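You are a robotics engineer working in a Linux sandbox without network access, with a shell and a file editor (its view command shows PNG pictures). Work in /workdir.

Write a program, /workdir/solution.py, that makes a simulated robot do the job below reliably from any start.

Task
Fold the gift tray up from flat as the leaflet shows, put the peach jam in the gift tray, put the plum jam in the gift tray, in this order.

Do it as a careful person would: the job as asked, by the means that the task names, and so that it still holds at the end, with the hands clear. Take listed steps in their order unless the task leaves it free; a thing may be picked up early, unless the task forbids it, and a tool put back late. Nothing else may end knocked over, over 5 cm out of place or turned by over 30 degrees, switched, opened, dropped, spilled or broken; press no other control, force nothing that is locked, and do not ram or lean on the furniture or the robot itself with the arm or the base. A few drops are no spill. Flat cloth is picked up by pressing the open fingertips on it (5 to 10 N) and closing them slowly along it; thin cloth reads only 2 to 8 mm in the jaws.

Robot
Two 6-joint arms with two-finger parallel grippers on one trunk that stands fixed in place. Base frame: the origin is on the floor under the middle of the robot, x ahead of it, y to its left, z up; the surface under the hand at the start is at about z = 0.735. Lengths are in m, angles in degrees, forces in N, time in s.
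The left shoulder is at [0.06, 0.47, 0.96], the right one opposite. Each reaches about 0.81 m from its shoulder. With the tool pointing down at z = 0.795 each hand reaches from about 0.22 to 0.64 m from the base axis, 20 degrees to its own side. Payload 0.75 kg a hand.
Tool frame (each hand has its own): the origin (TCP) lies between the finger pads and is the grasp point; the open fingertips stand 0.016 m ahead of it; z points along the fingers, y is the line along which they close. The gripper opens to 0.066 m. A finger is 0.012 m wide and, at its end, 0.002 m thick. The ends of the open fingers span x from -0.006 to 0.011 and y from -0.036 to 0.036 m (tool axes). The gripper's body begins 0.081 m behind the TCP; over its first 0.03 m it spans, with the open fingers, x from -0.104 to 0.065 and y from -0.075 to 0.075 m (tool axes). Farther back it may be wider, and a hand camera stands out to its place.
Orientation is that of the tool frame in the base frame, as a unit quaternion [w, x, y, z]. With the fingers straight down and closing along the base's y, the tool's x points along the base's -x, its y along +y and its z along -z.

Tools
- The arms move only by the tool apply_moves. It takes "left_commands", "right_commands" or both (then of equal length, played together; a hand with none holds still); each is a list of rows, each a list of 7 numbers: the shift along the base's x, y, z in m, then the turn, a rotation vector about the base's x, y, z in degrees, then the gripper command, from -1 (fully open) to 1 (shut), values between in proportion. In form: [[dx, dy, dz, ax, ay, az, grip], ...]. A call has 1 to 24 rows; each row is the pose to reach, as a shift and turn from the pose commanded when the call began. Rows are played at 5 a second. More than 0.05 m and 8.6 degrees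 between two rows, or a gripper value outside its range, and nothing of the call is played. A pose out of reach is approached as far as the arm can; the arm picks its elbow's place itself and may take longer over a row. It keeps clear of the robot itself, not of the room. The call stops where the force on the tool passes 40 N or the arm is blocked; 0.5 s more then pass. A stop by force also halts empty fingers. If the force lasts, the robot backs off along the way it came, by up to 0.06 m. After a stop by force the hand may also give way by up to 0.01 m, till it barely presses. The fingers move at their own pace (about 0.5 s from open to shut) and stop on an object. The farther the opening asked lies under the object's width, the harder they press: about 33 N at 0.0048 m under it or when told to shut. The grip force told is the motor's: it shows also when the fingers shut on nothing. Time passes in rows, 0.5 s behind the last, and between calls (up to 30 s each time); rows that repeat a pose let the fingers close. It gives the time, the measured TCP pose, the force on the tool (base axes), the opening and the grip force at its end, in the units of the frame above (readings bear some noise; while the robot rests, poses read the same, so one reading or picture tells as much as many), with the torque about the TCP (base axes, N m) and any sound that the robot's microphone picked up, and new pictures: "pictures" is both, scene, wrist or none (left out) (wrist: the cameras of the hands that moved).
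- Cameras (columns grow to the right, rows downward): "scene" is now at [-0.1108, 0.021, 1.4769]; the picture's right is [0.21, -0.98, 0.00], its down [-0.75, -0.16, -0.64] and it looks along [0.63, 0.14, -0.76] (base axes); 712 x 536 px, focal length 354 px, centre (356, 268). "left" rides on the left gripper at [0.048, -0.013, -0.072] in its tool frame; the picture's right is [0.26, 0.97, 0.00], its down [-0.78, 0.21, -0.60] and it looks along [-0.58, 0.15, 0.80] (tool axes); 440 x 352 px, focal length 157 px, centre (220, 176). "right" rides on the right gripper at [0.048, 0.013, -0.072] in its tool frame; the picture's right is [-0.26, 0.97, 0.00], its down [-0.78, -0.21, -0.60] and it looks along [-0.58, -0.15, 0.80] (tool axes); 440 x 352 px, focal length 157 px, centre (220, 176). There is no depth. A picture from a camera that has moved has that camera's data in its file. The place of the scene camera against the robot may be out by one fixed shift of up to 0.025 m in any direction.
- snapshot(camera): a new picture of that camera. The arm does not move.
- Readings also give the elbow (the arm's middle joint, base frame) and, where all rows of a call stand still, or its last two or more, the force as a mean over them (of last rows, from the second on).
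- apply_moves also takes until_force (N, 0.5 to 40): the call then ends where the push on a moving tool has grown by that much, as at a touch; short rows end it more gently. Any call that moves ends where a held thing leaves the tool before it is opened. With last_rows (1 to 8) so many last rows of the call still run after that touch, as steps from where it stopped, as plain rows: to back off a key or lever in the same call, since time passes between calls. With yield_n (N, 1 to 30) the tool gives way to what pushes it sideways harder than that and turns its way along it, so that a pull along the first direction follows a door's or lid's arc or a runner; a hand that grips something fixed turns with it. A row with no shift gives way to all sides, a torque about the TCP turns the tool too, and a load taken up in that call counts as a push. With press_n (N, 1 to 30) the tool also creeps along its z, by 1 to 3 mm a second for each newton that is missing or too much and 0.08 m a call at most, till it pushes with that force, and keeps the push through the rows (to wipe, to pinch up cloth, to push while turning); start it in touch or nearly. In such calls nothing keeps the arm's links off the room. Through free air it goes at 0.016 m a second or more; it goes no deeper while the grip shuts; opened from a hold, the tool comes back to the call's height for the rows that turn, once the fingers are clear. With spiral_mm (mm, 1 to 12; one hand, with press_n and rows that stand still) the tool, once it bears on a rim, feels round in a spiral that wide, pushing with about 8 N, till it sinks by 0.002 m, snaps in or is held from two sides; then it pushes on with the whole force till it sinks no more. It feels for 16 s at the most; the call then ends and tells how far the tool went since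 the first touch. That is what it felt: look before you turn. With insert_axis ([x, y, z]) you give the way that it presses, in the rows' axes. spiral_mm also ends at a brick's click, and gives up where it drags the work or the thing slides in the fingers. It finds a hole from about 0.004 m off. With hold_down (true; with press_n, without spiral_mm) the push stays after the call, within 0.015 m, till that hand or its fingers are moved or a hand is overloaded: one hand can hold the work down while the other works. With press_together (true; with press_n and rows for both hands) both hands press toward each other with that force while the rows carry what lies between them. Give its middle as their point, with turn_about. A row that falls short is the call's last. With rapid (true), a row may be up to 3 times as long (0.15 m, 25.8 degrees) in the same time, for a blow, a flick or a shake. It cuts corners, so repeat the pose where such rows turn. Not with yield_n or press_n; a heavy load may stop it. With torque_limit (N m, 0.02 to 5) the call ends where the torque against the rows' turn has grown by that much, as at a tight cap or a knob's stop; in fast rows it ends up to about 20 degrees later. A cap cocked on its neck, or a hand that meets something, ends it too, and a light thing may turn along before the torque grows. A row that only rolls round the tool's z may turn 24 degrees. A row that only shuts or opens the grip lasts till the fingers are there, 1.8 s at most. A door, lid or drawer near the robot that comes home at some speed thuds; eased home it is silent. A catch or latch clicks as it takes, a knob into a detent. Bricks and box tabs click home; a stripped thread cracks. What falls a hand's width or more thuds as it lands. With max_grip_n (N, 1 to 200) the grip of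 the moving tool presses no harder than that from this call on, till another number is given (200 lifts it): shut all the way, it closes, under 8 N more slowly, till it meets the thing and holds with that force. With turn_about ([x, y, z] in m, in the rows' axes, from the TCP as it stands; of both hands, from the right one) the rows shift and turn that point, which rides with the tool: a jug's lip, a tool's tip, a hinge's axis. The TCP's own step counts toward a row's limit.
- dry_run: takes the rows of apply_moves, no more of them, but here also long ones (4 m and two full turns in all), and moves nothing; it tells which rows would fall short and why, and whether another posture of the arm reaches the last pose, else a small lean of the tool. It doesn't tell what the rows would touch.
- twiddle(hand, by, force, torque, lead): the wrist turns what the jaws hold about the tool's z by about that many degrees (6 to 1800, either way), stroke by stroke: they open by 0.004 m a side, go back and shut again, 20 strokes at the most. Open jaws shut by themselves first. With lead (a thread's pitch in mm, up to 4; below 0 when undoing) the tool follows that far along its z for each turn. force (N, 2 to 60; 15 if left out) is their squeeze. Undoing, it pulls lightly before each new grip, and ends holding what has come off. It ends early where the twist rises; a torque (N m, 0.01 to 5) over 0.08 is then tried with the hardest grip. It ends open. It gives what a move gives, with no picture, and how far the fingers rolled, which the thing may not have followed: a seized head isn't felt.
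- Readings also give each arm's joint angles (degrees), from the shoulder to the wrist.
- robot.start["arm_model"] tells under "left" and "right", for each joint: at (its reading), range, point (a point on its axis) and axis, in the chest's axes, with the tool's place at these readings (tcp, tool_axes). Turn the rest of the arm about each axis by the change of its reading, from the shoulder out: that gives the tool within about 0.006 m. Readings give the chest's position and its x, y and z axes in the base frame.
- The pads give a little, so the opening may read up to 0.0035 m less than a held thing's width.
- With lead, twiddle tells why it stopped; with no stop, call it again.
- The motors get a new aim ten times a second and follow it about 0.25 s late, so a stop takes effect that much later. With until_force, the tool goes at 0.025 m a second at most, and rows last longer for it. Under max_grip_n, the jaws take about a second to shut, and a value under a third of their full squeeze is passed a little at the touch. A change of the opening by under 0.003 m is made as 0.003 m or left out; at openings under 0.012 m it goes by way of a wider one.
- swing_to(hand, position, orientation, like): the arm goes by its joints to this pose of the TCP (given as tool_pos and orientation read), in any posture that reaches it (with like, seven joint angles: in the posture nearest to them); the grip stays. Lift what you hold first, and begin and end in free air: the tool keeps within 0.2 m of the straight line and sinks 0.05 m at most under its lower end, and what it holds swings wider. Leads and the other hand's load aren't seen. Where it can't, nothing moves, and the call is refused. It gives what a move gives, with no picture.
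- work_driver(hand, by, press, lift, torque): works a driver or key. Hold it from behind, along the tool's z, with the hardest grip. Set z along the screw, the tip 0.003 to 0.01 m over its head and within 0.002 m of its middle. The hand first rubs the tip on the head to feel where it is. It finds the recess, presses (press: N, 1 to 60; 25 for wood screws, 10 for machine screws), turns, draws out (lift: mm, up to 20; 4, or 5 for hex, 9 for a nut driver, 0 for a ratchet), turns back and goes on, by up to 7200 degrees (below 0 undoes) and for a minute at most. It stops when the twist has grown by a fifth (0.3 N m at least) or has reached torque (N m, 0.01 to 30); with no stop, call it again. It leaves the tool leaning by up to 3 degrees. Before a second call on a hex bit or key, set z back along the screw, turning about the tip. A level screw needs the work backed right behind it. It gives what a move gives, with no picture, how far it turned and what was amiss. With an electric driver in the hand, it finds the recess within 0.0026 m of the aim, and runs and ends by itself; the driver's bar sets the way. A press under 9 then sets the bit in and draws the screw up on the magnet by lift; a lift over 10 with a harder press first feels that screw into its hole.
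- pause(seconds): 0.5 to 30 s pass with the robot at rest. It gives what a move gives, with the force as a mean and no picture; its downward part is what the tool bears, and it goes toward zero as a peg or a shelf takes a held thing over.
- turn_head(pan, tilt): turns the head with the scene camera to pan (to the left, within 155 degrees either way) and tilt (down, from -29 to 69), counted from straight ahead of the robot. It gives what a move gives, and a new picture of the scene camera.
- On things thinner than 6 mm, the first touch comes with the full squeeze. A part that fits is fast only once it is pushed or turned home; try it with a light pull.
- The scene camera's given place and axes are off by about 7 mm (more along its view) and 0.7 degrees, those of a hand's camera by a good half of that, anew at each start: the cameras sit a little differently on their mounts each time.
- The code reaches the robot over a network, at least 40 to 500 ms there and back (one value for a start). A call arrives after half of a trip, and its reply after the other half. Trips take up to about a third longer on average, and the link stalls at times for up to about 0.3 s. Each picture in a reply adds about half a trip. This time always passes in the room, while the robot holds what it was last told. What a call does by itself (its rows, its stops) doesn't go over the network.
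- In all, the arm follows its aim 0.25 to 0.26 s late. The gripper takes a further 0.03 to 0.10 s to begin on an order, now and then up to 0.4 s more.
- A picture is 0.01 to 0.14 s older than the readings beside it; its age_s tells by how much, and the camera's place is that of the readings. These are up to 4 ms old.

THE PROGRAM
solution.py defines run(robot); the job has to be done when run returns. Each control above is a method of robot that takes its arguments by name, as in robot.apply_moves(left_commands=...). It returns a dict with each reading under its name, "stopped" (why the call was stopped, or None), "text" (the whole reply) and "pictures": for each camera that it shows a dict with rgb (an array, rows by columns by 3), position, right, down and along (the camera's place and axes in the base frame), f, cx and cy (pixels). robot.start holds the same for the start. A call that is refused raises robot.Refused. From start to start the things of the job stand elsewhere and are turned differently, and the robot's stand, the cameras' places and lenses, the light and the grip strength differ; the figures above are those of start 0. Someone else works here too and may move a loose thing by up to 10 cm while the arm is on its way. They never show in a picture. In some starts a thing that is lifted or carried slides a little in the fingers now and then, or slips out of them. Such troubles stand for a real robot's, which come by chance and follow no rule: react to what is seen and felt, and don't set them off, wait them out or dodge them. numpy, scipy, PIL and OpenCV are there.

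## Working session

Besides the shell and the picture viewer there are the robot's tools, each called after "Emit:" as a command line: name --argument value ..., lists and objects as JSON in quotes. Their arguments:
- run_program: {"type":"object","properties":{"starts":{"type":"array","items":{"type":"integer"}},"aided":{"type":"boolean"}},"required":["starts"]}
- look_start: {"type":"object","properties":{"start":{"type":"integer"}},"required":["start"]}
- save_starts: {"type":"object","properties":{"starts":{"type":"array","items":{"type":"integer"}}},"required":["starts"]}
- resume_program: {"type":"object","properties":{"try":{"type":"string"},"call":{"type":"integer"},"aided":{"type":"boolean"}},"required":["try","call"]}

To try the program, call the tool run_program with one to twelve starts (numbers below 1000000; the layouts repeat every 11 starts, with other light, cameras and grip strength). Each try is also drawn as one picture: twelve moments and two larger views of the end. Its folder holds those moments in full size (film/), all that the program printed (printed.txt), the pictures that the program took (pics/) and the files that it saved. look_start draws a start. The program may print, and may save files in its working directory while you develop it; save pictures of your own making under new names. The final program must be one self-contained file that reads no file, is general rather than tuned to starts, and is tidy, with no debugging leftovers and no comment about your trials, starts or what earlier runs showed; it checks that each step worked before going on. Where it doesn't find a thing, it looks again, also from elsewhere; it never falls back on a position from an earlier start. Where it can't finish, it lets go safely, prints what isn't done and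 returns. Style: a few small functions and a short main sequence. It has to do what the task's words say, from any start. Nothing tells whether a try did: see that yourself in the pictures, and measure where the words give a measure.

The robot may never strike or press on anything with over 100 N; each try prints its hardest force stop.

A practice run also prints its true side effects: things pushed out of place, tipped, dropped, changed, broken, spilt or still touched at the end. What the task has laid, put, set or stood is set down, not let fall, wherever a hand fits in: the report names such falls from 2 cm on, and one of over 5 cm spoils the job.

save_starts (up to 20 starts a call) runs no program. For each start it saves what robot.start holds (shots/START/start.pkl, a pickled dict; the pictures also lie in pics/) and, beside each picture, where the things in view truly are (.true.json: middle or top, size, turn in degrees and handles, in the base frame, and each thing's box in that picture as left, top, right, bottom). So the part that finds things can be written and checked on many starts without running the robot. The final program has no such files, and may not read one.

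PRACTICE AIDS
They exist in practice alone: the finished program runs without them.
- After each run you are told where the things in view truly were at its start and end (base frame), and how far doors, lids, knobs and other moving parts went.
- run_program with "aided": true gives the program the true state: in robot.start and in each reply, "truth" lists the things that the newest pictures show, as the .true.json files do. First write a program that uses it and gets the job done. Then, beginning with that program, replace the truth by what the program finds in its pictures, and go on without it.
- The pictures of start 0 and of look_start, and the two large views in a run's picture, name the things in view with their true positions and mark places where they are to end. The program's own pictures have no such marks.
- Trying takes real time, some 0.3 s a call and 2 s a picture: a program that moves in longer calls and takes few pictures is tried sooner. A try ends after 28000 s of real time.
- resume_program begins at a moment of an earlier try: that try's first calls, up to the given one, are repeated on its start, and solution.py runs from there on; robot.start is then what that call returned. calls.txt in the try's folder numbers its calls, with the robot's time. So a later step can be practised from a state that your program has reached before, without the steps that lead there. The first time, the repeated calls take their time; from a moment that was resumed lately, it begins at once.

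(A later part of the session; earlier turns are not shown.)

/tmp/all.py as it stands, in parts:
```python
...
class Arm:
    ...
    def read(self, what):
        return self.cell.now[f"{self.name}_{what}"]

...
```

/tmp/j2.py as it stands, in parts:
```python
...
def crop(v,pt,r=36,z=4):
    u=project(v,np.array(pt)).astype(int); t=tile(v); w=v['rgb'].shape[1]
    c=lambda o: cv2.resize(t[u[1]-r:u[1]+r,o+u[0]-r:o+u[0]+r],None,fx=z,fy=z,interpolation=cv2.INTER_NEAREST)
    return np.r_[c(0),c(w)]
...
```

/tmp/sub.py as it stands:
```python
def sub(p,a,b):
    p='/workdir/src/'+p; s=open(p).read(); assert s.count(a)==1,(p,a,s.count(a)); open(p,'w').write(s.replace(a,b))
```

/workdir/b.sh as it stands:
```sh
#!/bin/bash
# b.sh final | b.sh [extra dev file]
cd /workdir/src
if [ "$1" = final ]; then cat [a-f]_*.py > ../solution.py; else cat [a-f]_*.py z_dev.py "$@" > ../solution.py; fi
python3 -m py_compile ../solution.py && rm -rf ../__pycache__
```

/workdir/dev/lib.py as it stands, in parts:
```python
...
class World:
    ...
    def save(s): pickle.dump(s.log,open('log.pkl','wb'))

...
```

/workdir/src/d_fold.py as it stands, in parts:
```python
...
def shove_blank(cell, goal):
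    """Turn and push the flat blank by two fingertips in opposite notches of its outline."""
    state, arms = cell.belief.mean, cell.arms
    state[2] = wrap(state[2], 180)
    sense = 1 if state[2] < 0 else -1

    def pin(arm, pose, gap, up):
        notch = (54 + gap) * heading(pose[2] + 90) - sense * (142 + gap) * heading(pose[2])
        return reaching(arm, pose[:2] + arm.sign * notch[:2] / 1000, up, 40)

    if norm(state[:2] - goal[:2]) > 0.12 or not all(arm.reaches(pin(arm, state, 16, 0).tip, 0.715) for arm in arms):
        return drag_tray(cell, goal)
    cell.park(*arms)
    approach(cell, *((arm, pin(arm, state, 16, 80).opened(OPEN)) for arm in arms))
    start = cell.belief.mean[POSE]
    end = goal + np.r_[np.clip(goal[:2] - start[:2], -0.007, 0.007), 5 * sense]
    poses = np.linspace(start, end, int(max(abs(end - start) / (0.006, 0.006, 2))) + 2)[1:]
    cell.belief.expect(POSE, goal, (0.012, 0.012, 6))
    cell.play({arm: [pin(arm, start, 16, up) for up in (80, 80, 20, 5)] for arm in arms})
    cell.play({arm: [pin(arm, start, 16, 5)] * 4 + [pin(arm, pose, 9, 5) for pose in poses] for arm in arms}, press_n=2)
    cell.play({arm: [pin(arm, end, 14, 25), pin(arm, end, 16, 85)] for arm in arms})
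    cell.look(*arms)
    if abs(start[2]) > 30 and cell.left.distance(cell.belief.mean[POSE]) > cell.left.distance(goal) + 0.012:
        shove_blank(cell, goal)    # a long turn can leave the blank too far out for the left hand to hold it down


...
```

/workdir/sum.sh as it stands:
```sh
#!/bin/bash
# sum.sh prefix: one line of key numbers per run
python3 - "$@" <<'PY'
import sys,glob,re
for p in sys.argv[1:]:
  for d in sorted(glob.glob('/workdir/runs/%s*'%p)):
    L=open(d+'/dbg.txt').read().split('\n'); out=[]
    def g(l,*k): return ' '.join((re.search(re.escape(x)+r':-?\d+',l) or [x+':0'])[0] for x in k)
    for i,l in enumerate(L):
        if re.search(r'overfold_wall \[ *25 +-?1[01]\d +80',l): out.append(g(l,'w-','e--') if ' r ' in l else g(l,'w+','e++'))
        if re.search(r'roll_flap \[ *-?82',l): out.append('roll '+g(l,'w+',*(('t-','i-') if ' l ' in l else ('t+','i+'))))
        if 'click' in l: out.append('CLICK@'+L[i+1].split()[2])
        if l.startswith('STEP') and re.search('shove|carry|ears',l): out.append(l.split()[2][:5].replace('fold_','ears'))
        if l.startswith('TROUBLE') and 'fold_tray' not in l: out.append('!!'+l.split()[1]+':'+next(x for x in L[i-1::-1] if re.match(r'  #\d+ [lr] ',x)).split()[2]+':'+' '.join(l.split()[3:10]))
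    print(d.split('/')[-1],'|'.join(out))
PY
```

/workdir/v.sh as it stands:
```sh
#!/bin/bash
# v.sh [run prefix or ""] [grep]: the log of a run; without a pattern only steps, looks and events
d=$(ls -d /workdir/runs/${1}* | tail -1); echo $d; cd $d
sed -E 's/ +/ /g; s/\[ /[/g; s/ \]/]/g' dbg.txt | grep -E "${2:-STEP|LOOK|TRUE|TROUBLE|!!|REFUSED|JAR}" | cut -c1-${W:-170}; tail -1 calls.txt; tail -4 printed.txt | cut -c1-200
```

```bash
cd /workdir; python3 - <<'EOF'
from PIL import Image
d='runs/129_start917629/pics/'
W=Image.new('RGB',(1320,704))
for i,n in enumerate(['008_scene','028_scene','047_scene']):
    W.paste(Image.open(d+n+'.png').crop((220,170,660,522)),(440*i,0))
for i,n in enumerate(['010_right','030_right','049_right']):
    W.paste(Image.open(d+n+'.png'),(440*i,352))
W.save('/tmp/m.png')
EOF
cat > /tmp/y.py <<'EOF'

_fw = fold_wall
def fold_wall(cell, arm): raise SystemExit
_run0 = run
def run(robot):
    try: _run0(robot)
    except SystemExit: pass
EOF
./b.sh /tmp/y.py
```

```text
(no output)
```

View /tmp/m.png

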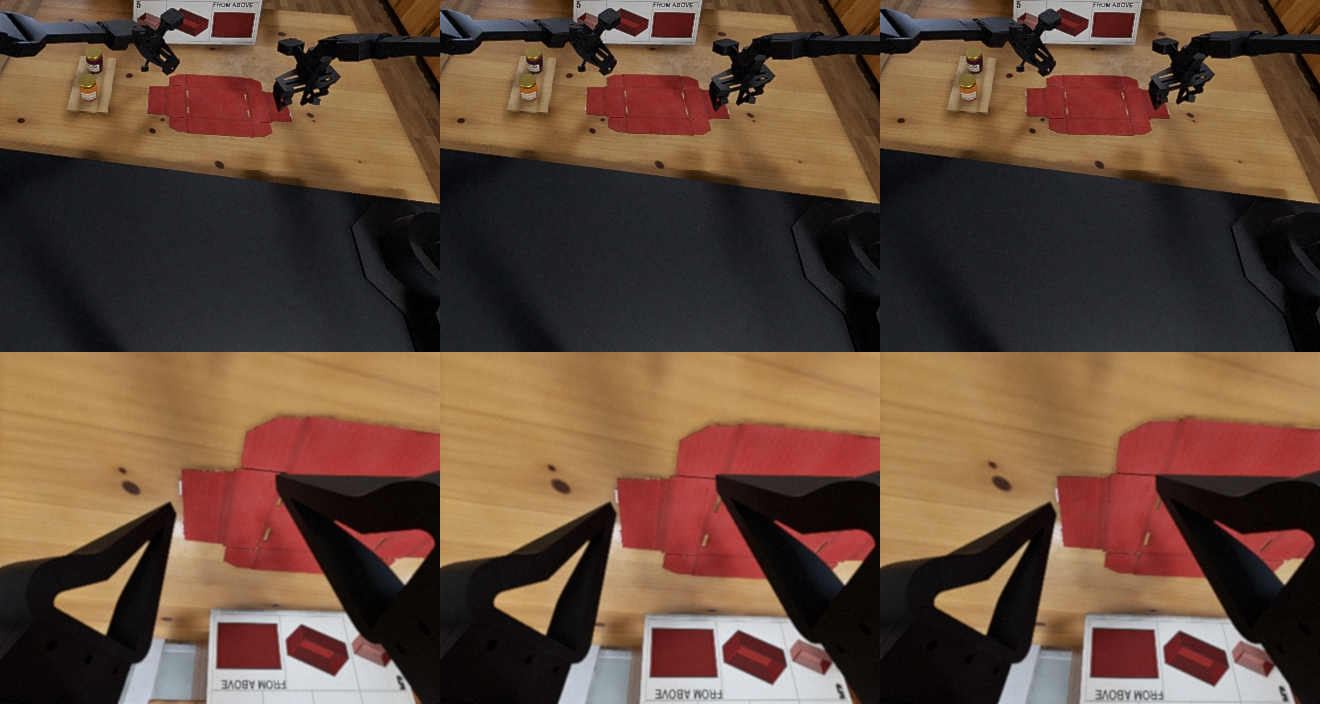

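Emit:
run_program --starts '[917629]' --aided true

```text
start 917629: the program ran to its end; ended at 109 s after 65 calls; force stops 2, the hardest at 40 N; side effects: none; picture: runs/130_start917629/film.png
truly, at the start (base frame, m): gift tray middle [0.451, -0.143, 0.736], turned -86.0 degrees; peach jam middle [0.42, 0.232, 0.782], turned -79.0 degrees; gift tray inside top [0.455, -0.143, 0.738], turned -86.0 degrees; plum jam middle [0.529, 0.239, 0.782], turned -99.0 degrees; gift tray front wall middle [0.368, -0.148, 0.736], turned to -0.0 degrees (shut 90.0, open 0.0); gift tray left front ear middle [0.363, -0.034, 0.736], turned to -0.0 degrees (shut 90.0, open 0.0); gift tray right front ear middle [0.377, -0.263, 0.736], turned to -0.0 degrees (shut 90.0, open 0.0); gift tray left outer wall middle [0.444, -0.023, 0.736], turned to 0.0 degrees (shut 90.0, open 0.0); gift tray left wall top middle [0.442, 0.006, 0.736], turned to -0.0 degrees (shut 90.0, open 0.0); gift tray right outer wall middle [0.459, -0.263, 0.736], turned to 0.0 degrees (shut 90.0, open 0.0); gift tray left inner wall middle [0.44, 0.036, 0.736], turned to -0.0 degrees (shut 90.0, open 0.0); gift tray back wall middle [0.534, -0.138, 0.736], turned to -0.0 degrees (shut 90.0, open 0.0); gift tray right wall top middle [0.46, -0.293, 0.736], turned to -0.0 degrees (shut 90.0, open 0.0); gift tray left back ear middle [0.526, -0.024, 0.736], turned to 0.0 degrees (shut 90.0, open 0.0); small jam board middle [0.475, 0.235, 0.741], turned -87.0 degrees; gift tray right inner wall middle [0.462, -0.322, 0.736], turned to -0.0 degrees (shut 90.0, open 0.0)
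truly, at the end (base frame, m): gift tray middle [0.417, -0.062, 0.737], turned 2.0 degrees; peach jam middle [0.42, 0.232, 0.782], turned -79.0 degrees; plum jam middle [0.529, 0.239, 0.782], turned -99.0 degrees; gift tray left back ear middle [0.299, 0.015, 0.737], turned to 0.0 degrees (shut 90.0, open 0.0); gift tray left wall top middle [0.267, -0.068, 0.737], turned to -0.1 degrees (shut 90.0, open 0.0); gift tray left inner wall middle [0.238, -0.069, 0.737], turned to 0.1 degrees (shut 90.0, open 0.0); gift tray right front ear middle [0.534, -0.14, 0.737], turned to 0.1 degrees (shut 90.0, open 0.0); gift tray left outer wall middle [0.297, -0.067, 0.737], turned to 0.0 degrees (shut 90.0, open 0.0); gift tray right wall top middle [0.566, -0.057, 0.736], turned to 0.0 degrees (shut 90.0, open 0.0); gift tray right inner wall middle [0.596, -0.056, 0.737], turned to 0.2 degrees (shut 90.0, open 0.0); gift tray right outer wall middle [0.537, -0.058, 0.737], turned to -0.0 degrees (shut 90.0, open 0.0); gift tray left front ear middle [0.305, -0.148, 0.737], turned to 0.0 degrees (shut 90.0, open 0.0); gift tray right back ear middle [0.528, 0.024, 0.737], turned to 0.1 degrees (shut 90.0, open 0.0); gift tray back wall middle [0.413, 0.021, 0.737], turned to 0.1 degrees (shut 90.0, open 0.0); gift tray front wall middle [0.42, -0.146, 0.737], turned to 0.0 degrees (shut 90.0, open 0.0); leaflet middle [0.796, -0.059, 0.868], turned -84.0 degrees
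truly, parts that move: gift tray front wall turns from 90 (shut) to 0 (open) degrees: -0 at the start, -0 to -0 on the way, 0 at the end; gift tray left front ear turns from 90 (shut) to 0 (open) degrees: -0 at the start, -0 to -0 on the way, 0 at the end; gift tray right front ear turns from 90 (shut) to 0 (open) degrees: -0 at the start, -0 to 0.1 on the way, 0.1 at the end; gift tray left outer wall turns from 90 (shut) to 0 (open) degrees: 0 at the start, 0 to 0.1 on the way, 0 at the end; gift tray left wall top turns from 90 (shut) to 0 (open) degrees: -0 at the start, -0.1 to -0 on the way, -0.1 at the end; gift tray right outer wall turns from 90 (shut) to 0 (open) degrees: 0 at the start, 0 to 0 on the way, -0 at the end; gift tray left inner wall turns from 90 (shut) to 0 (open) degrees: -0 at the start, -0 to 0.1 on the way, 0.1 at the end; gift tray back wall turns from 90 (shut) to 0 (open) degrees: -0 at the start, -0 to 0.1 on the way, 0.1 at the end
Beginning anew: stopped in row 8 (right hand): the force on the tool passed its limit at 40 N (the readings are from after the stop); the commanded pose is now the measured one
Beginning anew: stopped in row 8 (right hand): the force on the tool passed its limit at 40 N (the readings are from after the stop); the commanded pose is now the measured one
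```

```bash
cd /workdir; ./v.sh 130 . | head -50
```

```text
/workdir/runs/130_start917629
STEP #2 fold_tray
 LOOK #4 s agr 0.99 1.00 (457 -148 -87) [0. 0. 0.] [0. 0. 0.]
 TRUE (451 -143 -86) 
STEP #4 shove_blank
 #5 l approach [-158 70 80] d [1 0 -1] F6 w66.0 | (451 -143 -86) 
 #6 r approach [158 -70 80] d [-1 2 3] F5 w66.0 | (451 -143 -86) 
 LOOK #9 slr agr 0.99 0.99 (456 -142 -86) [-1.2 0.3 0.4] [-0.4 -0.8 0.8]
 TRUE (451 -143 -86) 
 #10 l shove_blank [95 78 5] d [1 -1 0] F17 w0.0 | (451 -143 -86) 
 #10 r shove_blank [-22 -247 5] d [0 1 0] F6 w0.0 | (451 -143 -86) 
 #11 !! stopped in row 8 (right hand): the force on the tool passed its limit at 40 N (the readings are from after the stop); the commanded pose is now the measured one
 #11 l shove_blank [81 74 6] d [0 0 0] F10 w0.0 | (453 -137 -84) 
 #11 r shove_blank [-9 -241 2] d [0 0 0] F15 w9.9 | (453 -137 -84) 
TROUBLE #11 shove_blank stopped in row 8 (right hand): the force on the tool passed its limit at 40 N (the readings are from after the stop); the commanded pose is now th
TROUBLE #11 fold_tray stopped in row 8 (right hand): the force on the tool passed its limit at 40 N (the readings are from after the stop); the commanded pose is now the 
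 #12 l let_go [66 90 80] d [7 -5 18] F6 w0.0 | (453 -137 -84) 
 #13 r let_go [-9 -241 82] d [0 0 4] F6 w0.0 | (453 -137 -84) 
STEP #13 fold_tray
 #14 l park [66 90 125] d [8 -5 16] F7 w0.0 | (453 -137 -84) 
 #16 l park [-60 478 245] d [0 -1 -4] F6 w66.0 | (453 -137 -84) 
 #17 r park [-9 -241 125] d [-2 0 5] F6 w0.0 | (453 -137 -84) 
 #19 r park [-60 -362 245] d [-3 2 0] F7 w66.0 | (453 -137 -84) 
 LOOK #20 s agr 0.99 0.99 (458 -136 -83) [-1.1 0.3 0.3] [-0.4 -0.8 0.8]
 TRUE (453 -137 -84) 
STEP #20 shove_blank
 #21 l approach [-158 70 80] d [0 0 0] F4 w66.0 | (453 -137 -84) 
 #22 r approach [158 -70 80] d [0 0 0] F5 w66.0 | (453 -137 -84) 
 LOOK #25 slr agr 0.99 1.00 (457 -135 -83) [-1.3 0.5 1.3] [-0.4 -0.9 0.8]
 TRUE (453 -137 -84) 
 #26 l shove_blank [87 88 5] d [-1 0 1] F17 w0.0 | (453 -137 -84) 
 #26 r shove_blank [-14 -242 5] d [2 2 0] F6 w0.0 | (453 -137 -84) 
 #27 !! stopped in row 8 (right hand): the force on the tool passed its limit at 40 N (the readings are from after the stop); the commanded pose is now the measured one
 #27 l shove_blank [71 83 5] d [0 0 0] F11 w0.0 | (448 -131 -80) 
 #27 r shove_blank [-2 -238 2] d [0 0 0] F14 w0.0 | (448 -131 -80) 
TROUBLE #27 shove_blank stopped in row 8 (right hand): the force on the tool passed its limit at 40 N (the readings are from after the stop); the commanded pose is now th
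TROUBLE #27 fold_tray stopped in row 8 (right hand): the force on the tool passed its limit at 40 N (the readings are from after the stop); the commanded pose is now the 
 #28 l let_go [58 98 80] d [8 -7 19] F6 w0.0 | (448 -131 -80) 
 #29 r let_go [-1 -237 82] d [-1 1 5] F7 w0.0 | (448 -131 -80) 
STEP #29 fold_tray
 #30 l park [58 98 125] d [8 -6 19] F7 w0.0 | (448 -131 -80) 
 #32 l park [-60 478 245] d [-1 0 0] F7 w66.0 | (448 -131 -80) 
 #33 r park [-1 -237 125] d [-1 0 5] F8 w0.0 | (448 -131 -80) 
 #35 r park [-60 -362 245] d [0 0 -2] F6 w66.0 | (448 -131 -80) 
 LOOK #36 s agr 0.99 0.99 (452 -130 -80) [-1.3 0.5 1.3] [-0.4 -0.9 0.9]
 TRUE (448 -131 -80) 
STEP #36 shove_blank
 #37 l approach [-158 70 80] d [-1 1 1] F5 w66.0 | (448 -131 -80) 
 #38 r approach [158 -70 80] d [-1 2 1] F5 w66.0 | (448 -131 -80) 
 LOOK #41 slr agr 0.99 0.99 (452 -129 -80) [-1.1 0.7 1.4] [-0.5 -1. 0.8]
```

```bash
cd /workdir/src; cat > /tmp/e.py <<'EOF'
exec(open('/tmp/sub.py').read())
sub('d_fold.py', "/ (0.006, 0.006, 2))) + 2)[1:]", "/ (0.003, 0.003, 1))) + 2)[1:]")
EOF
python3 /tmp/e.py; cd ..; ./b.sh /tmp/y.py
```

```text
(no output)
```

Emit:
run_program --starts '[917629,760523]' --aided true

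```text
start 917629: the program ran to its end; ended at 69 s after 35 calls; force stops 0; side effects: none; picture: runs/131_start917629/film.png
truly, at the start (base frame, m): gift tray middle [0.451, -0.143, 0.736], turned -86.0 degrees; peach jam middle [0.42, 0.232, 0.782], turned -79.0 degrees; gift tray inside top [0.455, -0.143, 0.738], turned -86.0 degrees; plum jam middle [0.529, 0.239, 0.782], turned -99.0 degrees; gift tray front wall middle [0.368, -0.148, 0.736], turned to -0.0 degrees (shut 90.0, open 0.0); gift tray left front ear middle [0.363, -0.034, 0.736], turned to -0.0 degrees (shut 90.0, open 0.0); gift tray right front ear middle [0.377, -0.263, 0.736], turned to -0.0 degrees (shut 90.0, open 0.0); gift tray left outer wall middle [0.444, -0.023, 0.736], turned to 0.0 degrees (shut 90.0, open 0.0); gift tray left wall top middle [0.442, 0.006, 0.736], turned to -0.0 degrees (shut 90.0, open 0.0); gift tray right outer wall middle [0.459, -0.263, 0.736], turned to 0.0 degrees (shut 90.0, open 0.0); gift tray left inner wall middle [0.44, 0.036, 0.736], turned to -0.0 degrees (shut 90.0, open 0.0); gift tray back wall middle [0.534, -0.138, 0.736], turned to -0.0 degrees (shut 90.0, open 0.0); gift tray right wall top middle [0.46, -0.293, 0.736], turned to -0.0 degrees (shut 90.0, open 0.0); gift tray left back ear middle [0.526, -0.024, 0.736], turned to 0.0 degrees (shut 90.0, open 0.0); small jam board middle [0.475, 0.235, 0.741], turned -87.0 degrees; gift tray right inner wall middle [0.462, -0.322, 0.736], turned to -0.0 degrees (shut 90.0, open 0.0)
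truly, at the end (base frame, m): gift tray middle [0.416, -0.062, 0.737], turned 3.0 degrees; peach jam middle [0.42, 0.232, 0.782], turned -79.0 degrees; plum jam middle [0.529, 0.239, 0.782], turned -99.0 degrees; gift tray left back ear middle [0.297, 0.014, 0.737], turned to 0.0 degrees (shut 90.0, open 0.0); gift tray left wall top middle [0.266, -0.069, 0.737], turned to -0.1 degrees (shut 90.0, open 0.0); gift tray left inner wall middle [0.237, -0.071, 0.737], turned to 0.1 degrees (shut 90.0, open 0.0); gift tray right front ear middle [0.534, -0.139, 0.737], turned to 0.1 degrees (shut 90.0, open 0.0); gift tray left outer wall middle [0.296, -0.068, 0.737], turned to 0.0 degrees (shut 90.0, open 0.0); gift tray right wall top middle [0.565, -0.056, 0.737], turned to -0.2 degrees (shut 90.0, open 0.0); gift tray right inner wall middle [0.595, -0.054, 0.737], turned to 0.2 degrees (shut 90.0, open 0.0); gift tray right outer wall middle [0.535, -0.057, 0.737], turned to 0.0 degrees (shut 90.0, open 0.0); gift tray left front ear middle [0.305, -0.149, 0.737], turned to 0.0 degrees (shut 90.0, open 0.0); gift tray right back ear middle [0.526, 0.024, 0.737], turned to 0.1 degrees (shut 90.0, open 0.0); gift tray back wall middle [0.412, 0.021, 0.737], turned to 0.1 degrees (shut 90.0, open 0.0); gift tray front wall middle [0.419, -0.145, 0.737], turned to 0.0 degrees (shut 90.0, open 0.0); leaflet middle [0.796, -0.059, 0.868], turned -84.0 degrees
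truly, parts that move: gift tray front wall turns from 90 (shut) to 0 (open) degrees: -0 at the start, -0 to -0 on the way, 0 at the end; gift tray left front ear turns from 90 (shut) to 0 (open) degrees: -0 at the start, -0 to -0 on the way, 0 at the end; gift tray right front ear turns from 90 (shut) to 0 (open) degrees: -0 at the start, -0 to 0.1 on the way, 0.1 at the end; gift tray left outer wall turns from 90 (shut) to 0 (open) degrees: 0 at the start, -0.1 to 0 on the way, 0 at the end; gift tray left wall top turns from 90 (shut) to 0 (open) degrees: -0 at the start, -0.2 to 0.8 on the way, -0.1 at the end; gift tray right outer wall turns from 90 (shut) to 0 (open) degrees: 0 at the start, 0 to 0 on the way, 0 at the end; gift tray left inner wall turns from 90 (shut) to 0 (open) degrees: -0 at the start, -0 to 0.3 on the way, 0.1 at the end; gift tray back wall turns from 90 (shut) to 0 (open) degrees: -0 at the start, -0 to 0.1 on the way, 0.1 at the end

start 760523: the program ran to its end; ended at 35 s after 17 calls; force stops 0; side effects: none; picture: runs/131_start760523/film.png
truly, at the start (base frame, m): gift tray middle [0.441, -0.145, 0.736], turned 56.0 degrees; peach jam middle [0.42, 0.238, 0.782], turned -74.0 degrees; gift tray inside top [0.438, -0.143, 0.738], turned 56.0 degrees; plum jam middle [0.529, 0.253, 0.782], turned -94.0 degrees; gift tray back wall middle [0.373, -0.098, 0.736], turned to -0.0 degrees (shut 90.0, open 0.0); gift tray left back ear middle [0.309, -0.194, 0.736], turned to 0.0 degrees (shut 90.0, open 0.0); gift tray left outer wall middle [0.374, -0.244, 0.736], turned to 0.0 degrees (shut 90.0, open 0.0); gift tray left wall top middle [0.357, -0.269, 0.736], turned to -0.0 degrees (shut 90.0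, open 0.0); gift tray front wall middle [0.51, -0.192, 0.736], turned to -0.0 degrees (shut 90.0, open 0.0); gift tray left front ear middle [0.445, -0.286, 0.736], turned to -0.0 degrees (shut 90.0, open 0.0); gift tray left inner wall middle [0.341, -0.293, 0.736], turned to -0.0 degrees (shut 90.0, open 0.0); gift tray right back ear middle [0.438, -0.004, 0.736], turned to -0.0 degrees (shut 90.0, open 0.0); gift tray right outer wall middle [0.509, -0.046, 0.736], turned to 0.0 degrees (shut 90.0, open 0.0); gift tray right wall top middle [0.526, -0.021, 0.736], turned to -0.0 degrees (shut 90.0, open 0.0); gift tray right front ear middle [0.573, -0.096, 0.736], turned to -0.0 degrees (shut 90.0, open 0.0); gift tray right inner wall middle [0.542, 0.003, 0.736], turned to -0.0 degrees (shut 90.0, open 0.0)
truly, at the end (base frame, m): gift tray middle [0.414, -0.036, 0.737], turned -1.0 degrees; peach jam middle [0.42, 0.238, 0.782], turned -74.0 degrees; plum jam middle [0.529, 0.253, 0.782], turned -94.0 degrees; gift tray left front ear middle [0.297, -0.116, 0.737], turned to 0.0 degrees (shut 90.0, open 0.0); gift tray left inner wall middle [0.234, -0.033, 0.737], turned to 0.1 degrees (shut 90.0, open 0.0); gift tray left wall top middle [0.264, -0.033, 0.737], turned to -0.1 degrees (shut 90.0, open 0.0); gift tray right back ear middle [0.53, 0.043, 0.737], turned to 0.0 degrees (shut 90.0, open 0.0); gift tray right wall top middle [0.563, -0.039, 0.737], turned to -0.1 degrees (shut 90.0, open 0.0); gift tray right inner wall middle [0.593, -0.04, 0.737], turned to 0.1 degrees (shut 90.0, open 0.0); gift tray left outer wall middle [0.294, -0.034, 0.737], turned to 0.0 degrees (shut 90.0, open 0.0); gift tray right outer wall middle [0.534, -0.039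, 0.737], turned to -0.0 degrees (shut 90.0, open 0.0); gift tray left back ear middle [0.301, 0.048, 0.737], turned to 0.0 degrees (shut 90.0, open 0.0); gift tray right front ear middle [0.527, -0.12, 0.737], turned to 0.0 degrees (shut 90.0, open 0.0); gift tray front wall middle [0.412, -0.119, 0.737], turned to 0.0 degrees (shut 90.0, open 0.0); gift tray back wall middle [0.415, 0.047, 0.737], turned to 0.0 degrees (shut 90.0, open 0.0); small jam board middle [0.475, 0.245, 0.741], turned -82.0 degrees
truly, parts that move: gift tray back wall turns from 90 (shut) to 0 (open) degrees: -0 at the start, -0 to -0 on the way, 0 at the end; gift tray left back ear turns from 90 (shut) to 0 (open) degrees: 0 at the start, 0 to 0 on the way, 0 at the end; gift tray left outer wall turns from 90 (shut) to 0 (open) degrees: 0 at the start, -0.1 to 0 on the way, 0 at the end; gift tray left wall top turns from 90 (shut) to 0 (open) degrees: -0 at the start, -0.1 to 0.2 on the way, -0.1 at the end; gift tray front wall turns from 90 (shut) to 0 (open) degrees: -0 at the start, -0 to -0 on the way, 0 at the end; gift tray left front ear turns from 90 (shut) to 0 (open) degrees: -0 at the start, -0 to -0 on the way, 0 at the end; gift tray left inner wall turns from 90 (shut) to 0 (open) degrees: -0 at the start, -0 to 0.1 on the way, 0.1 at the end; gift tray right back ear turns from 90 (shut) to 0 (open) degrees: -0 at the start, -0 to -0 on the way, 0 at the end
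```

```bash
cd /workdir; for s in 917629 760523; do ./v.sh 131_start$s "shove|STEP|TRUE|!!" | cut -c1-120 | head -30; done
```

```text
/workdir/runs/131_start917629
STEP #2 fold_tray
 TRUE (451 -143 -86) 
STEP #4 shove_blank
 TRUE (451 -143 -86) 
 #10 l shove_blank [95 78 5] d [-1 -2 0] F16 w0.0 | (451 -143 -86) 
 #10 r shove_blank [-22 -247 5] d [0 1 1] F5 w0.0 | (451 -143 -86) 
 #14 l shove_blank [-163 57 5] d [26 -5 -3] F7 w0.0 | (428 -98 -13) 
 #14 r shove_blank [149 -43 5] d [-1 -2 5] F13 w0.0 | (428 -98 -13) 
 #15 l shove_blank [-170 63 85] d [9 -8 -9] F6 w0.0 | (427 -99 -12) 
 #15 r shove_blank [156 -49 85] d [0 0 8] F7 w0.0 | (427 -99 -12) 
 TRUE (427 -99 -12) 
STEP #18 shove_blank
 TRUE (427 -99 -12) 
 #30 l shove_blank [-132 63 5] d [-1 0 0] F4 w0.0 | (427 -99 -12) 
 #30 r shove_blank [150 -137 5] d [2 0 -1] F15 w0.0 | (427 -99 -12) 
 #31 l shove_blank [-163 57 5] d [6 -7 -3] F12 w0.0 | (416 -63 3) 
 #31 r shove_blank [149 -43 5] d [4 -2 2] F16 w0.0 | (416 -63 3) 
 #32 l shove_blank [-170 63 85] d [1 -3 -23] F7 w0.0 | (416 -62 3) 
 #32 r shove_blank [156 -49 85] d [2 0 5] F7 w0.0 | (416 -62 3) 
 TRUE (416 -62 3) 
35 69.2 s snapshot
/workdir/runs/131_start760523
STEP #2 fold_tray
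 TRUE (441 -145 56) 
STEP #4 shove_blank
 TRUE (441 -145 56) 
 #10 l shove_blank [49 78 5] d [2 0 -1] F15 w0.0 | (441 -145 56) 
 #10 r shove_blank [-9 -263 5] d [-1 2 1] F3 w0.0 | (441 -145 56) 
 #13 l shove_blank [149 57 5] d [3 2 3] F21 w0.0 | (414 -36 -1) 
 #13 r shove_blank [-163 -43 5] d [0 1 -4] F14 w0.0 | (414 -36 -1) 
 #14 l shove_blank [156 63 85] d [1 -1 7] F7 w0.0 | (414 -36 -1) 
 #14 r shove_blank [-170 -49 85] d [-1 2 -5] F6 w0.0 | (414 -36 -1) 
 TRUE (414 -36 -1) 
17 35.1 s snapshot
```

```bash
cd /workdir/src; cat > /tmp/e.py <<'EOF'
exec(open('/tmp/sub.py').read())
sub('d_fold.py', "    poses = np.linspace(start, end, int(max(abs(end - start) / (0.003, 0.003, 1))) + 2)[1:]\n",
"""    count = int(max(abs(end - start) / (0.006, 0.006, 2))) + 1
    strides = np.r_[np.linspace(0.3, 0.7, 12), np.ones(max(0, count - 6))]    # a brisk start jams the fingertips
    poses = [start + t * (end - start) for t in strides.cumsum() / strides.sum()]
""")
EOF
python3 /tmp/e.py; cd ..; ./b.sh /tmp/y.py; ./sum.sh 11 123 128 | grep -c . ; ./sum.sh 11 123 128 | grep -o "^[0-9_a-z]* \(shove|\)*" | awk '{split($1,a,"start"); print a[2]%11, $2}' | sort -n | uniq -c
```

```text
31
      1 0 shove|shove|
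      1 1 shove|
      4 1 shove|shove|
      3 2 shove|
      3 3 
      1 3 shove|
      4 3 shove|shove|
      1 5 shove|shove|
      2 6 shove|shove|
      5 7 shove|
      2 8 shove|shove|
      1 9 shove|
      3 10 shove|shove|
```

Emit:
run_program --starts '[917629,372,384733,591198,714666]' --aided true

```text
start 917629: the program ran to its end; ended at 61 s after 34 calls; force stops 0; side effects: none; picture: runs/132_start917629/film.png
truly, at the start (base frame, m): gift tray middle [0.451, -0.143, 0.736], turned -86.0 degrees; peach jam middle [0.42, 0.232, 0.782], turned -79.0 degrees; gift tray inside top [0.455, -0.143, 0.738], turned -86.0 degrees; plum jam middle [0.529, 0.239, 0.782], turned -99.0 degrees; gift tray front wall middle [0.368, -0.148, 0.736], turned to -0.0 degrees (shut 90.0, open 0.0); gift tray left front ear middle [0.363, -0.034, 0.736], turned to -0.0 degrees (shut 90.0, open 0.0); gift tray right front ear middle [0.377, -0.263, 0.736], turned to -0.0 degrees (shut 90.0, open 0.0); gift tray left outer wall middle [0.444, -0.023, 0.736], turned to 0.0 degrees (shut 90.0, open 0.0); gift tray left wall top middle [0.442, 0.006, 0.736], turned to -0.0 degrees (shut 90.0, open 0.0); gift tray right outer wall middle [0.459, -0.263, 0.736], turned to 0.0 degrees (shut 90.0, open 0.0); gift tray left inner wall middle [0.44, 0.036, 0.736], turned to -0.0 degrees (shut 90.0, open 0.0); gift tray back wall middle [0.534, -0.138, 0.736], turned to -0.0 degrees (shut 90.0, open 0.0); gift tray right wall top middle [0.46, -0.293, 0.736], turned to -0.0 degrees (shut 90.0, open 0.0); gift tray left back ear middle [0.526, -0.024, 0.736], turned to 0.0 degrees (shut 90.0, open 0.0); small jam board middle [0.475, 0.235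, 0.741], turned -87.0 degrees; gift tray right inner wall middle [0.462, -0.322, 0.736], turned to -0.0 degrees (shut 90.0, open 0.0)
truly, at the end (base frame, m): gift tray middle [0.419, -0.069, 0.737], turned 2.0 degrees; peach jam middle [0.42, 0.232, 0.782], turned -79.0 degrees; plum jam middle [0.529, 0.239, 0.782], turned -99.0 degrees; gift tray left back ear middle [0.301, 0.008, 0.737], turned to 0.0 degrees (shut 90.0, open 0.0); gift tray left inner wall middle [0.24, -0.076, 0.737], turned to -0.0 degrees (shut 90.0, open 0.0); gift tray left wall top middle [0.269, -0.075, 0.737], turned to 0.0 degrees (shut 90.0, open 0.0); gift tray right front ear middle [0.537, -0.147, 0.737], turned to 0.1 degrees (shut 90.0, open 0.0); gift tray right wall top middle [0.569, -0.064, 0.737], turned to 0.2 degrees (shut 90.0, open 0.0); gift tray left outer wall middle [0.299, -0.074, 0.737], turned to 0.0 degrees (shut 90.0, open 0.0); gift tray right inner wall middle [0.598, -0.062, 0.737], turned to 0.3 degrees (shut 90.0, open 0.0); gift tray right outer wall middle [0.539, -0.065, 0.737], turned to -0.0 degrees (shut 90.0, open 0.0); gift tray right back ear middle [0.531, 0.017, 0.737], turned to 0.1 degrees (shut 90.0, open 0.0); gift tray left front ear middle [0.308, -0.156, 0.737], turned to 0.0 degrees (shut 90.0, open 0.0); gift tray back wall middle [0.416, 0.014, 0.737], turned to 0.1 degrees (shut 90.0, open 0.0); gift tray front wall middle [0.422, -0.153, 0.737], turned to 0.0 degrees (shut 90.0, open 0.0); leaflet middle [0.796, -0.059, 0.868], turned -84.0 degrees
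truly, parts that move: gift tray front wall turns from 90 (shut) to 0 (open) degrees: -0 at the start, -0 to -0 on the way, 0 at the end; gift tray left front ear turns from 90 (shut) to 0 (open) degrees: -0 at the start, -0 to -0 on the way, 0 at the end; gift tray right front ear turns from 90 (shut) to 0 (open) degrees: -0 at the start, -0 to 0.1 on the way, 0.1 at the end; gift tray left outer wall turns from 90 (shut) to 0 (open) degrees: 0 at the start, 0 to 0 on the way, 0 at the end; gift tray left wall top turns from 90 (shut) to 0 (open) degrees: -0 at the start, -0.1 to 0.1 on the way, 0 at the end; gift tray right outer wall turns from 90 (shut) to 0 (open) degrees: 0 at the start, 0 to 0 on the way, -0 at the end; gift tray left inner wall turns from 90 (shut) to 0 (open) degrees: -0 at the start, -0 to 0.1 on the way, -0 at the end; gift tray back wall turns from 90 (shut) to 0 (open) degrees: -0 at the start, -0 to 0.1 on the way, 0.1 at the end

start 372: the program ran to its end; ended at 31 s after 17 calls; force stops 0; side effects: none; picture: runs/132_start372/film.png
truly, at the start (base frame, m): gift tray middle [0.451, -0.143, 0.736], turned -86.0 degrees; peach jam middle [0.42, 0.232, 0.782], turned -79.0 degrees; gift tray inside top [0.455, -0.143, 0.738], turned -86.0 degrees; plum jam middle [0.529, 0.239, 0.782], turned -99.0 degrees; gift tray front wall middle [0.368, -0.148, 0.736], turned to -0.0 degrees (shut 90.0, open 0.0); gift tray left front ear middle [0.363, -0.034, 0.736], turned to -0.0 degrees (shut 90.0, open 0.0); gift tray right front ear middle [0.377, -0.263, 0.736], turned to -0.0 degrees (shut 90.0, open 0.0); gift tray left outer wall middle [0.444, -0.023, 0.736], turned to 0.0 degrees (shut 90.0, open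 0.0); gift tray right outer wall middle [0.459, -0.263, 0.736], turned to 0.0 degrees (shut 90.0, open 0.0); gift tray left wall top middle [0.442, 0.006, 0.736], turned to -0.0 degrees (shut 90.0, open 0.0); gift tray right wall top middle [0.46, -0.293, 0.736], turned to -0.0 degrees (shut 90.0, open 0.0); gift tray back wall middle [0.534, -0.138, 0.736], turned to -0.0 degrees (shut 90.0, open 0.0); gift tray left inner wall middle [0.44, 0.036, 0.736], turned to -0.0 degrees (shut 90.0, open 0.0); gift tray right inner wall middle [0.462, -0.322, 0.736], turned to -0.0 degrees (shut 90.0, open 0.0); gift tray left back ear middle [0.526, -0.024, 0.736], turned to 0.0 degrees (shut 90.0, open 0.0); gift tray right back ear middle [0.54, -0.253, 0.736], turned to -0.0 degrees (shut 90.0, open 0.0)
truly, at the end (base frame, m): gift tray middle [0.42, -0.058, 0.737], turned 3.0 degrees; peach jam middle [0.42, 0.232, 0.782], turned -79.0 degrees; plum jam middle [0.529, 0.239, 0.782], turned -99.0 degrees; gift tray left back ear middle [0.302, 0.018, 0.737], turned to 0.1 degrees (shut 90.0, open 0.0); gift tray right front ear middle [0.539, -0.134, 0.737], turned to 0.0 degrees (shut 90.0, open 0.0); gift tray left wall top middle [0.271, -0.066, 0.736], turned to 0.0 degrees (shut 90.0, open 0.0); gift tray left inner wall middle [0.241, -0.067, 0.737], turned to 0.4 degrees (shut 90.0, open 0.0); gift tray left outer wall middle [0.3, -0.064, 0.737], turned to -0.1 degrees (shut 90.0, open 0.0); gift tray right wall top middle [0.57, -0.051, 0.737], turned to 0.3 degrees (shut 90.0, open 0.0); gift tray right outer wall middle [0.54, -0.052, 0.737], turned to -0.0 degrees (shut 90.0, open 0.0); gift tray right inner wall middle [0.599, -0.05, 0.737], turned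 to 0.0 degrees (shut 90.0, open 0.0); gift tray left front ear middle [0.31, -0.145, 0.737], turned to 0.0 degrees (shut 90.0, open 0.0); gift tray front wall middle [0.424, -0.141, 0.737], turned to 0.0 degrees (shut 90.0, open 0.0); gift tray right back ear middle [0.531, 0.029, 0.737], turned to 0.0 degrees (shut 90.0, open 0.0); gift tray back wall middle [0.416, 0.025, 0.737], turned to 0.1 degrees (shut 90.0, open 0.0); leaflet middle [0.796, -0.059, 0.868], turned -84.0 degrees
truly, parts that move: gift tray front wall turns from 90 (shut) to 0 (open) degrees: -0 at the start, -0 to -0 on the way, 0 at the end; gift tray left front ear turns from 90 (shut) to 0 (open) degrees: -0 at the start, -0 to -0 on the way, 0 at the end; gift tray right front ear turns from 90 (shut) to 0 (open) degrees: -0 at the start, -0.1 to -0 on the way, 0 at the end; gift tray left outer wall turns from 90 (shut) to 0 (open) degrees: 0 at the start, -0.1 to 0 on the way, -0.1 at the end; gift tray right outer wall turns from 90 (shut) to 0 (open) degrees: 0 at the start, 0 to 0.7 on the way, -0 at the end; gift tray left wall top turns from 90 (shut) to 0 (open) degrees: -0 at the start, -0.4 to 0.6 on the way, 0 at the end; gift tray right wall top turns from 90 (shut) to 0 (open) degrees: -0 at the start, -0 to 0.3 on the way, 0.3 at the end; gift tray back wall turns from 90 (shut) to 0 (open) degrees: -0 at the start, -0 to 0.1 on the way, 0.1 at the end

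start 384733: the program ran to its end; ended at 33 s after 17 calls; force stops 0; side effects: none; picture: runs/132_start384733/film.png
truly, at the start (base frame, m): gift tray middle [0.451, -0.083, 0.736], turned 97.0 degrees; peach jam middle [0.389, 0.352, 0.782], turned -138.0 degrees; gift tray inside top [0.447, -0.084, 0.738], turned 97.0 degrees; plum jam middle [0.451, 0.261, 0.782], turned -158.0 degrees; gift tray back wall middle [0.369, -0.094, 0.736], turned to -0.0 degrees (shut 90.0, open 0.0); gift tray left back ear middle [0.385, -0.207, 0.736], turned to 0.0 degrees (shut 90.0, open 0.0); gift tray right back ear middle [0.355, 0.02, 0.736], turned to -0.0 degrees (shut 90.0, open 0.0); gift tray left outer wall middle [0.467, -0.202, 0.736], turned to 0.0 degrees (shut 90.0, open 0.0); gift tray right outer wall middle [0.436, 0.036, 0.736], turned to 0.0 degrees (shut 90.0, open 0.0); gift tray left wall top middle [0.47, -0.232, 0.736], turned to -0.0 degrees (shut 90.0, open 0.0); gift tray right inner wall middle [0.428, 0.095, 0.736], turned to -0.0 degrees (shut 90.0, open 0.0); small jam board middle [0.42, 0.306, 0.741], turned -146.0 degrees; gift tray front wall middle [0.534, -0.072, 0.736], turned to -0.0 degrees (shut 90.0, open 0.0); gift tray right wall top middle [0.432, 0.066, 0.736], turned to -0.0 degrees (shut 90.0, open 0.0); gift tray left inner wall middle [0.474, -0.261, 0.736], turned to -0.0 degrees (shut 90.0, open 0.0); gift tray left front ear middle [0.547, -0.186, 0.736], turned to -0.0 degrees (shut 90.0, open 0.0)
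truly, at the end (base frame, m): gift tray middle [0.421, -0.066, 0.737], turned -179.0 degrees; peach jam middle [0.389, 0.352, 0.782], turned -138.0 degrees; gift tray left back ear middle [0.538, -0.145, 0.737], turned to 0.0 degrees (shut 90.0, open 0.0); gift tray right front ear middle [0.305, 0.013, 0.737], turned to 0.5 degrees (shut 90.0, open 0.0); gift tray left wall top middle [0.571, -0.062, 0.737], turned to 0.1 degrees (shut 90.0, open 0.0); gift tray right inner wall middle [0.242, -0.07, 0.737], turned to 0.1 degrees (shut 90.0, open 0.0); gift tray right wall top middle [0.272, -0.069, 0.737], turned to 0.6 degrees (shut 90.0, open 0.0); gift tray left inner wall middle [0.6, -0.062, 0.737], turned to 0.1 degrees (shut 90.0, open 0.0); gift tray left outer wall middle [0.541, -0.063, 0.737], turned to -0.0 degrees (shut 90.0, open 0.0); gift tray right outer wall middle [0.301, -0.069, 0.737], turned to -0.0 degrees (shut 90.0, open 0.0); gift tray left front ear middle [0.534, 0.019, 0.737], turned to 0.1 degrees (shut 90.0, open 0.0); gift tray right back ear middle [0.309, -0.15, 0.737], turned to 0.4 degrees (shut 90.0, open 0.0); gift tray back wall middle [0.423, -0.149, 0.737], turned to 0.0 degrees (shut 90.0, open 0.0); gift tray front wall middle [0.419, 0.017, 0.737], turned to 0.1 degrees (shut 90.0, open 0.0); leaflet middle [0.791, -0.054, 0.868], turned -106.0 degrees; small jam board middle [0.42, 0.306, 0.741], turned -146.0 degrees
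truly, parts that move: gift tray back wall turns from 90 (shut) to 0 (open) degrees: -0 at the start, -0 to -0 on the way, 0 at the end; gift tray left back ear turns from 90 (shut) to 0 (open) degrees: 0 at the start, 0 to 0 on the way, 0 at the end; gift tray right back ear turns from 90 (shut) to 0 (open) degrees: -0 at the start, -0 to 0.4 on the way, 0.4 at the end; gift tray left outer wall turns from 90 (shut) to 0 (open) degrees: 0 at the start, 0 to 0 on the way, -0 at the end; gift tray right outer wall turns from 90 (shut) to 0 (open) degrees: 0 at the start, -0.1 to 0 on the way, -0 at the end; gift tray left wall top turns from 90 (shut) to 0 (open) degrees: -0 at the start, -0 to 0.1 on the way, 0.1 at the end; gift tray right inner wall turns from 90 (shut) to 0 (open) degrees: -0 at the start, -0 to 0.1 on the way, 0.1 at the end; gift tray front wall turns from 90 (shut) to 0 (open) degrees: -0 at the start, -0 to 0.1 on the way, 0.1 at the end

start 591198: the program ran to its end; ended at 59 s after 34 calls; force stops 0; side effects: none; picture: runs/132_start591198/film.png
truly, at the start (base frame, m): gift tray middle [0.482, -0.06, 0.736], turned -79.0 degrees; peach jam middle [0.546, 0.294, 0.782], turned 128.0 degrees; gift tray inside top [0.486, -0.059, 0.738], turned -79.0 degrees; plum jam middle [0.451, 0.239, 0.782], turned 108.0 degrees; gift tray front wall middle [0.401, -0.076, 0.736], turned to -0.0 degrees (shut 90.0, open 0.0); gift tray right front ear middle [0.424, -0.188, 0.736], turned to -0.0 degrees (shut 90.0, open 0.0); small jam board middle [0.499, 0.266, 0.741], turned 120.0 degrees; gift tray left front ear middle [0.38, 0.037, 0.736], turned to -0.0 degrees (shut 90.0, open 0.0); gift tray right outer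 wall middle [0.505, -0.178, 0.736], turned to 0.0 degrees (shut 90.0, open 0.0); gift tray left inner wall middle [0.448, 0.116, 0.736], turned to -0.0 degrees (shut 90.0, open 0.0); gift tray right wall top middle [0.511, -0.207, 0.736], turned to -0.0 degrees (shut 90.0, open 0.0); gift tray left wall top middle [0.453, 0.087, 0.736], turned to -0.0 degrees (shut 90.0, open 0.0); gift tray right inner wall middle [0.517, -0.236, 0.736], turned to -0.0 degrees (shut 90.0, open 0.0); gift tray left outer wall middle [0.459, 0.058, 0.736], turned to 0.0 degrees (shut 90.0, open 0.0); gift tray back wall middle [0.564, -0.044, 0.736], turned to -0.0 degrees (shut 90.0, open 0.0); gift tray right back ear middle [0.584, -0.157, 0.736], turned to -0.0 degrees (shut 90.0, open 0.0)
truly, at the end (base frame, m): gift tray middle [0.422, -0.06, 0.737], turned 2.0 degrees; peach jam middle [0.546, 0.294, 0.782], turned 128.0 degrees; gift tray left back ear middle [0.304, 0.017, 0.737], turned to 0.0 degrees (shut 90.0, open 0.0); gift tray left inner wall middle [0.243, -0.067, 0.737], turned to 0.1 degrees (shut 90.0, open 0.0); gift tray left wall top middle [0.272, -0.066, 0.737], turned to -0.1 degrees (shut 90.0, open 0.0); gift tray right front ear middle [0.54, -0.137, 0.737], turned to 0.0 degrees (shut 90.0, open 0.0); gift tray right wall top middle [0.571, -0.054, 0.737], turned to 0.2 degrees (shut 90.0, open 0.0); gift tray left outer wall middle [0.302, -0.065, 0.737], turned to 0.0 degrees (shut 90.0, open 0.0); gift tray right inner wall middle [0.601, -0.053, 0.737], turned to 0.0 degrees (shut 90.0, open 0.0); gift tray right outer wall middle [0.542, -0.055, 0.737], turned to -0.0 degrees (shut 90.0, open 0.0); gift tray right back ear middle [0.533, 0.026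, 0.737], turned to 0.0 degrees (shut 90.0, open 0.0); gift tray left front ear middle [0.31, -0.146, 0.737], turned to 0.0 degrees (shut 90.0, open 0.0); gift tray back wall middle [0.418, 0.023, 0.737], turned to 0.0 degrees (shut 90.0, open 0.0); gift tray front wall middle [0.425, -0.143, 0.737], turned to 0.0 degrees (shut 90.0, open 0.0); leaflet middle [0.826, 0.016, 0.868], turned -86.0 degrees; small jam board middle [0.499, 0.266, 0.741], turned 120.0 degrees
truly, parts that move: gift tray front wall turns from 90 (shut) to 0 (open) degrees: -0 at the start, -0 to -0 on the way, 0 at the end; gift tray right front ear turns from 90 (shut) to 0 (open) degrees: -0 at the start, -0 to -0 on the way, 0 at the end; gift tray left front ear turns from 90 (shut) to 0 (open) degrees: -0 at the start, -0 to -0 on the way, 0 at the end; gift tray right outer wall turns from 90 (shut) to 0 (open) degrees: 0 at the start, 0 to 0 on the way, -0 at the end; gift tray left inner wall turns from 90 (shut) to 0 (open) degrees: -0 at the start, -0 to 0.1 on the way, 0.1 at the end; gift tray right wall top turns from 90 (shut) to 0 (open) degrees: -0 at the start, -0 to 0.3 on the way, 0.2 at the end; gift tray left wall top turns from 90 (shut) to 0 (open) degrees: -0 at the start, -0.1 to -0 on the way, -0.1 at the end; gift tray right inner wall turns from 90 (shut) to 0 (open) degrees: -0 at the start, -0 to -0 on the way, 0 at the end

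start 714666: the program ran to its end; ended at 23 s after 15 calls; force stops 0; side effects: none; picture: runs/132_start714666/film.png
truly, at the start (base frame, m): gift tray middle [0.42, -0.04, 0.736], turned 162.0 degrees; peach jam middle [0.447, 0.326, 0.782], turned -121.0 degrees; gift tray inside top [0.419, -0.044, 0.738], turned 162.0 degrees; plum jam middle [0.532, 0.256, 0.782], turned -141.0 degrees; gift tray right front ear middle [0.337, 0.073, 0.736], turned to -0.0 degrees (shut 90.0, open 0.0); small jam board middle [0.49, 0.291, 0.741], turned -129.0 degrees; gift tray front wall middle [0.447, 0.039, 0.736], turned to -0.0 degrees (shut 90.0, open 0.0); gift tray right outer wall middle [0.306, -0.003, 0.736], turned to 0.0 degrees (shut 90.0, open 0.0); gift tray right wall top middle [0.278, 0.007, 0.736], turned to -0.0 degrees (shut 90.0, open 0.0); gift tray right inner wall middle [0.25, 0.016, 0.736], turned to -0.0 degrees (shut 90.0, open 0.0); gift tray left front ear middle [0.555, 0.001, 0.736], turned to -0.0 degrees (shut 90.0, open 0.0); gift tray right back ear middle [0.286, -0.082, 0.736], turned to -0.0 degrees (shut 90.0, open 0.0); gift tray back wall middle [0.394, -0.119, 0.736], turned to -0.0 degrees (shut 90.0, open 0.0); gift tray left outer wall middle [0.534, -0.078, 0.736], turned to 0.0 degrees (shut 90.0, open 0.0); gift tray left wall top middle [0.562, -0.088, 0.736], turned to -0.0 degrees (shut 90.0, open 0.0)
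truly, at the end (base frame, m): gift tray middle [0.418, -0.056, 0.737], turned -180.0 degrees; plum jam middle [0.532, 0.256, 0.782], turned -141.0 degrees; gift tray right inner wall middle [0.239, -0.057, 0.736], turned to 0.1 degrees (shut 90.0, open 0.0); gift tray left back ear middle [0.533, -0.138, 0.737], turned to 0.1 degrees (shut 90.0, open 0.0); gift tray right wall top middle [0.268, -0.057, 0.737], turned to -0.1 degrees (shut 90.0, open 0.0); gift tray left wall top middle [0.568, -0.056, 0.737], turned to -0.3 degrees (shut 90.0, open 0.0); gift tray right front ear middle [0.303, 0.025, 0.737], turned to 0.0 degrees (shut 90.0, open 0.0); gift tray left inner wall middle [0.597, -0.056, 0.737], turned to 0.3 degrees (shut 90.0, open 0.0); gift tray right outer wall middle [0.298, -0.057, 0.737], turned to 0.0 degrees (shut 90.0, open 0.0); gift tray left outer wall middle [0.538, -0.056, 0.737], turned to 0.0 degrees (shut 90.0, open 0.0); gift tray right back ear middle [0.303, -0.139, 0.737], turned to 0.0 degrees (shut 90.0, open 0.0); gift tray left front ear middle [0.532, 0.026, 0.737], turned to 0.0 degrees (shut 90.0, open 0.0); gift tray back wall middle [0.418, -0.14, 0.737], turned to 0.0 degrees (shut 90.0, open 0.0); gift tray front wall middle [0.417, 0.027, 0.737], turned to 0.0 degrees (shut 90.0, open 0.0); leaflet middle [0.803, 0.033, 0.868], turned -82.0 degrees; small jam board middle [0.49, 0.291, 0.741], turned -129.0 degrees
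truly, parts that move: gift tray right front ear turns from 90 (shut) to 0 (open) degrees: -0 at the start, -0 to -0 on the way, 0 at the end; gift tray front wall turns from 90 (shut) to 0 (open) degrees: -0 at the start, -0 to -0 on the way, 0 at the end; gift tray right outer wall turns from 90 (shut) to 0 (open) degrees: 0 at the start, 0 to 0 on the way, 0 at the end; gift tray right wall top turns from 90 (shut) to 0 (open) degrees: -0 at the start, -0.1 to -0 on the way, -0.1 at the end; gift tray right inner wall turns from 90 (shut) to 0 (open) degrees: -0 at the start, -0 to 0.1 on the way, 0.1 at the end; gift tray left front ear turns from 90 (shut) to 0 (open) degrees: -0 at the start, -0 to -0 on the way, 0 at the end; gift tray right back ear turns from 90 (shut) to 0 (open) degrees: -0 at the start, -0 to -0 on the way, 0 at the end; gift tray back wall turns from 90 (shut) to 0 (open) degrees: -0 at the start, -0 to -0 on the way, 0 at the end
```

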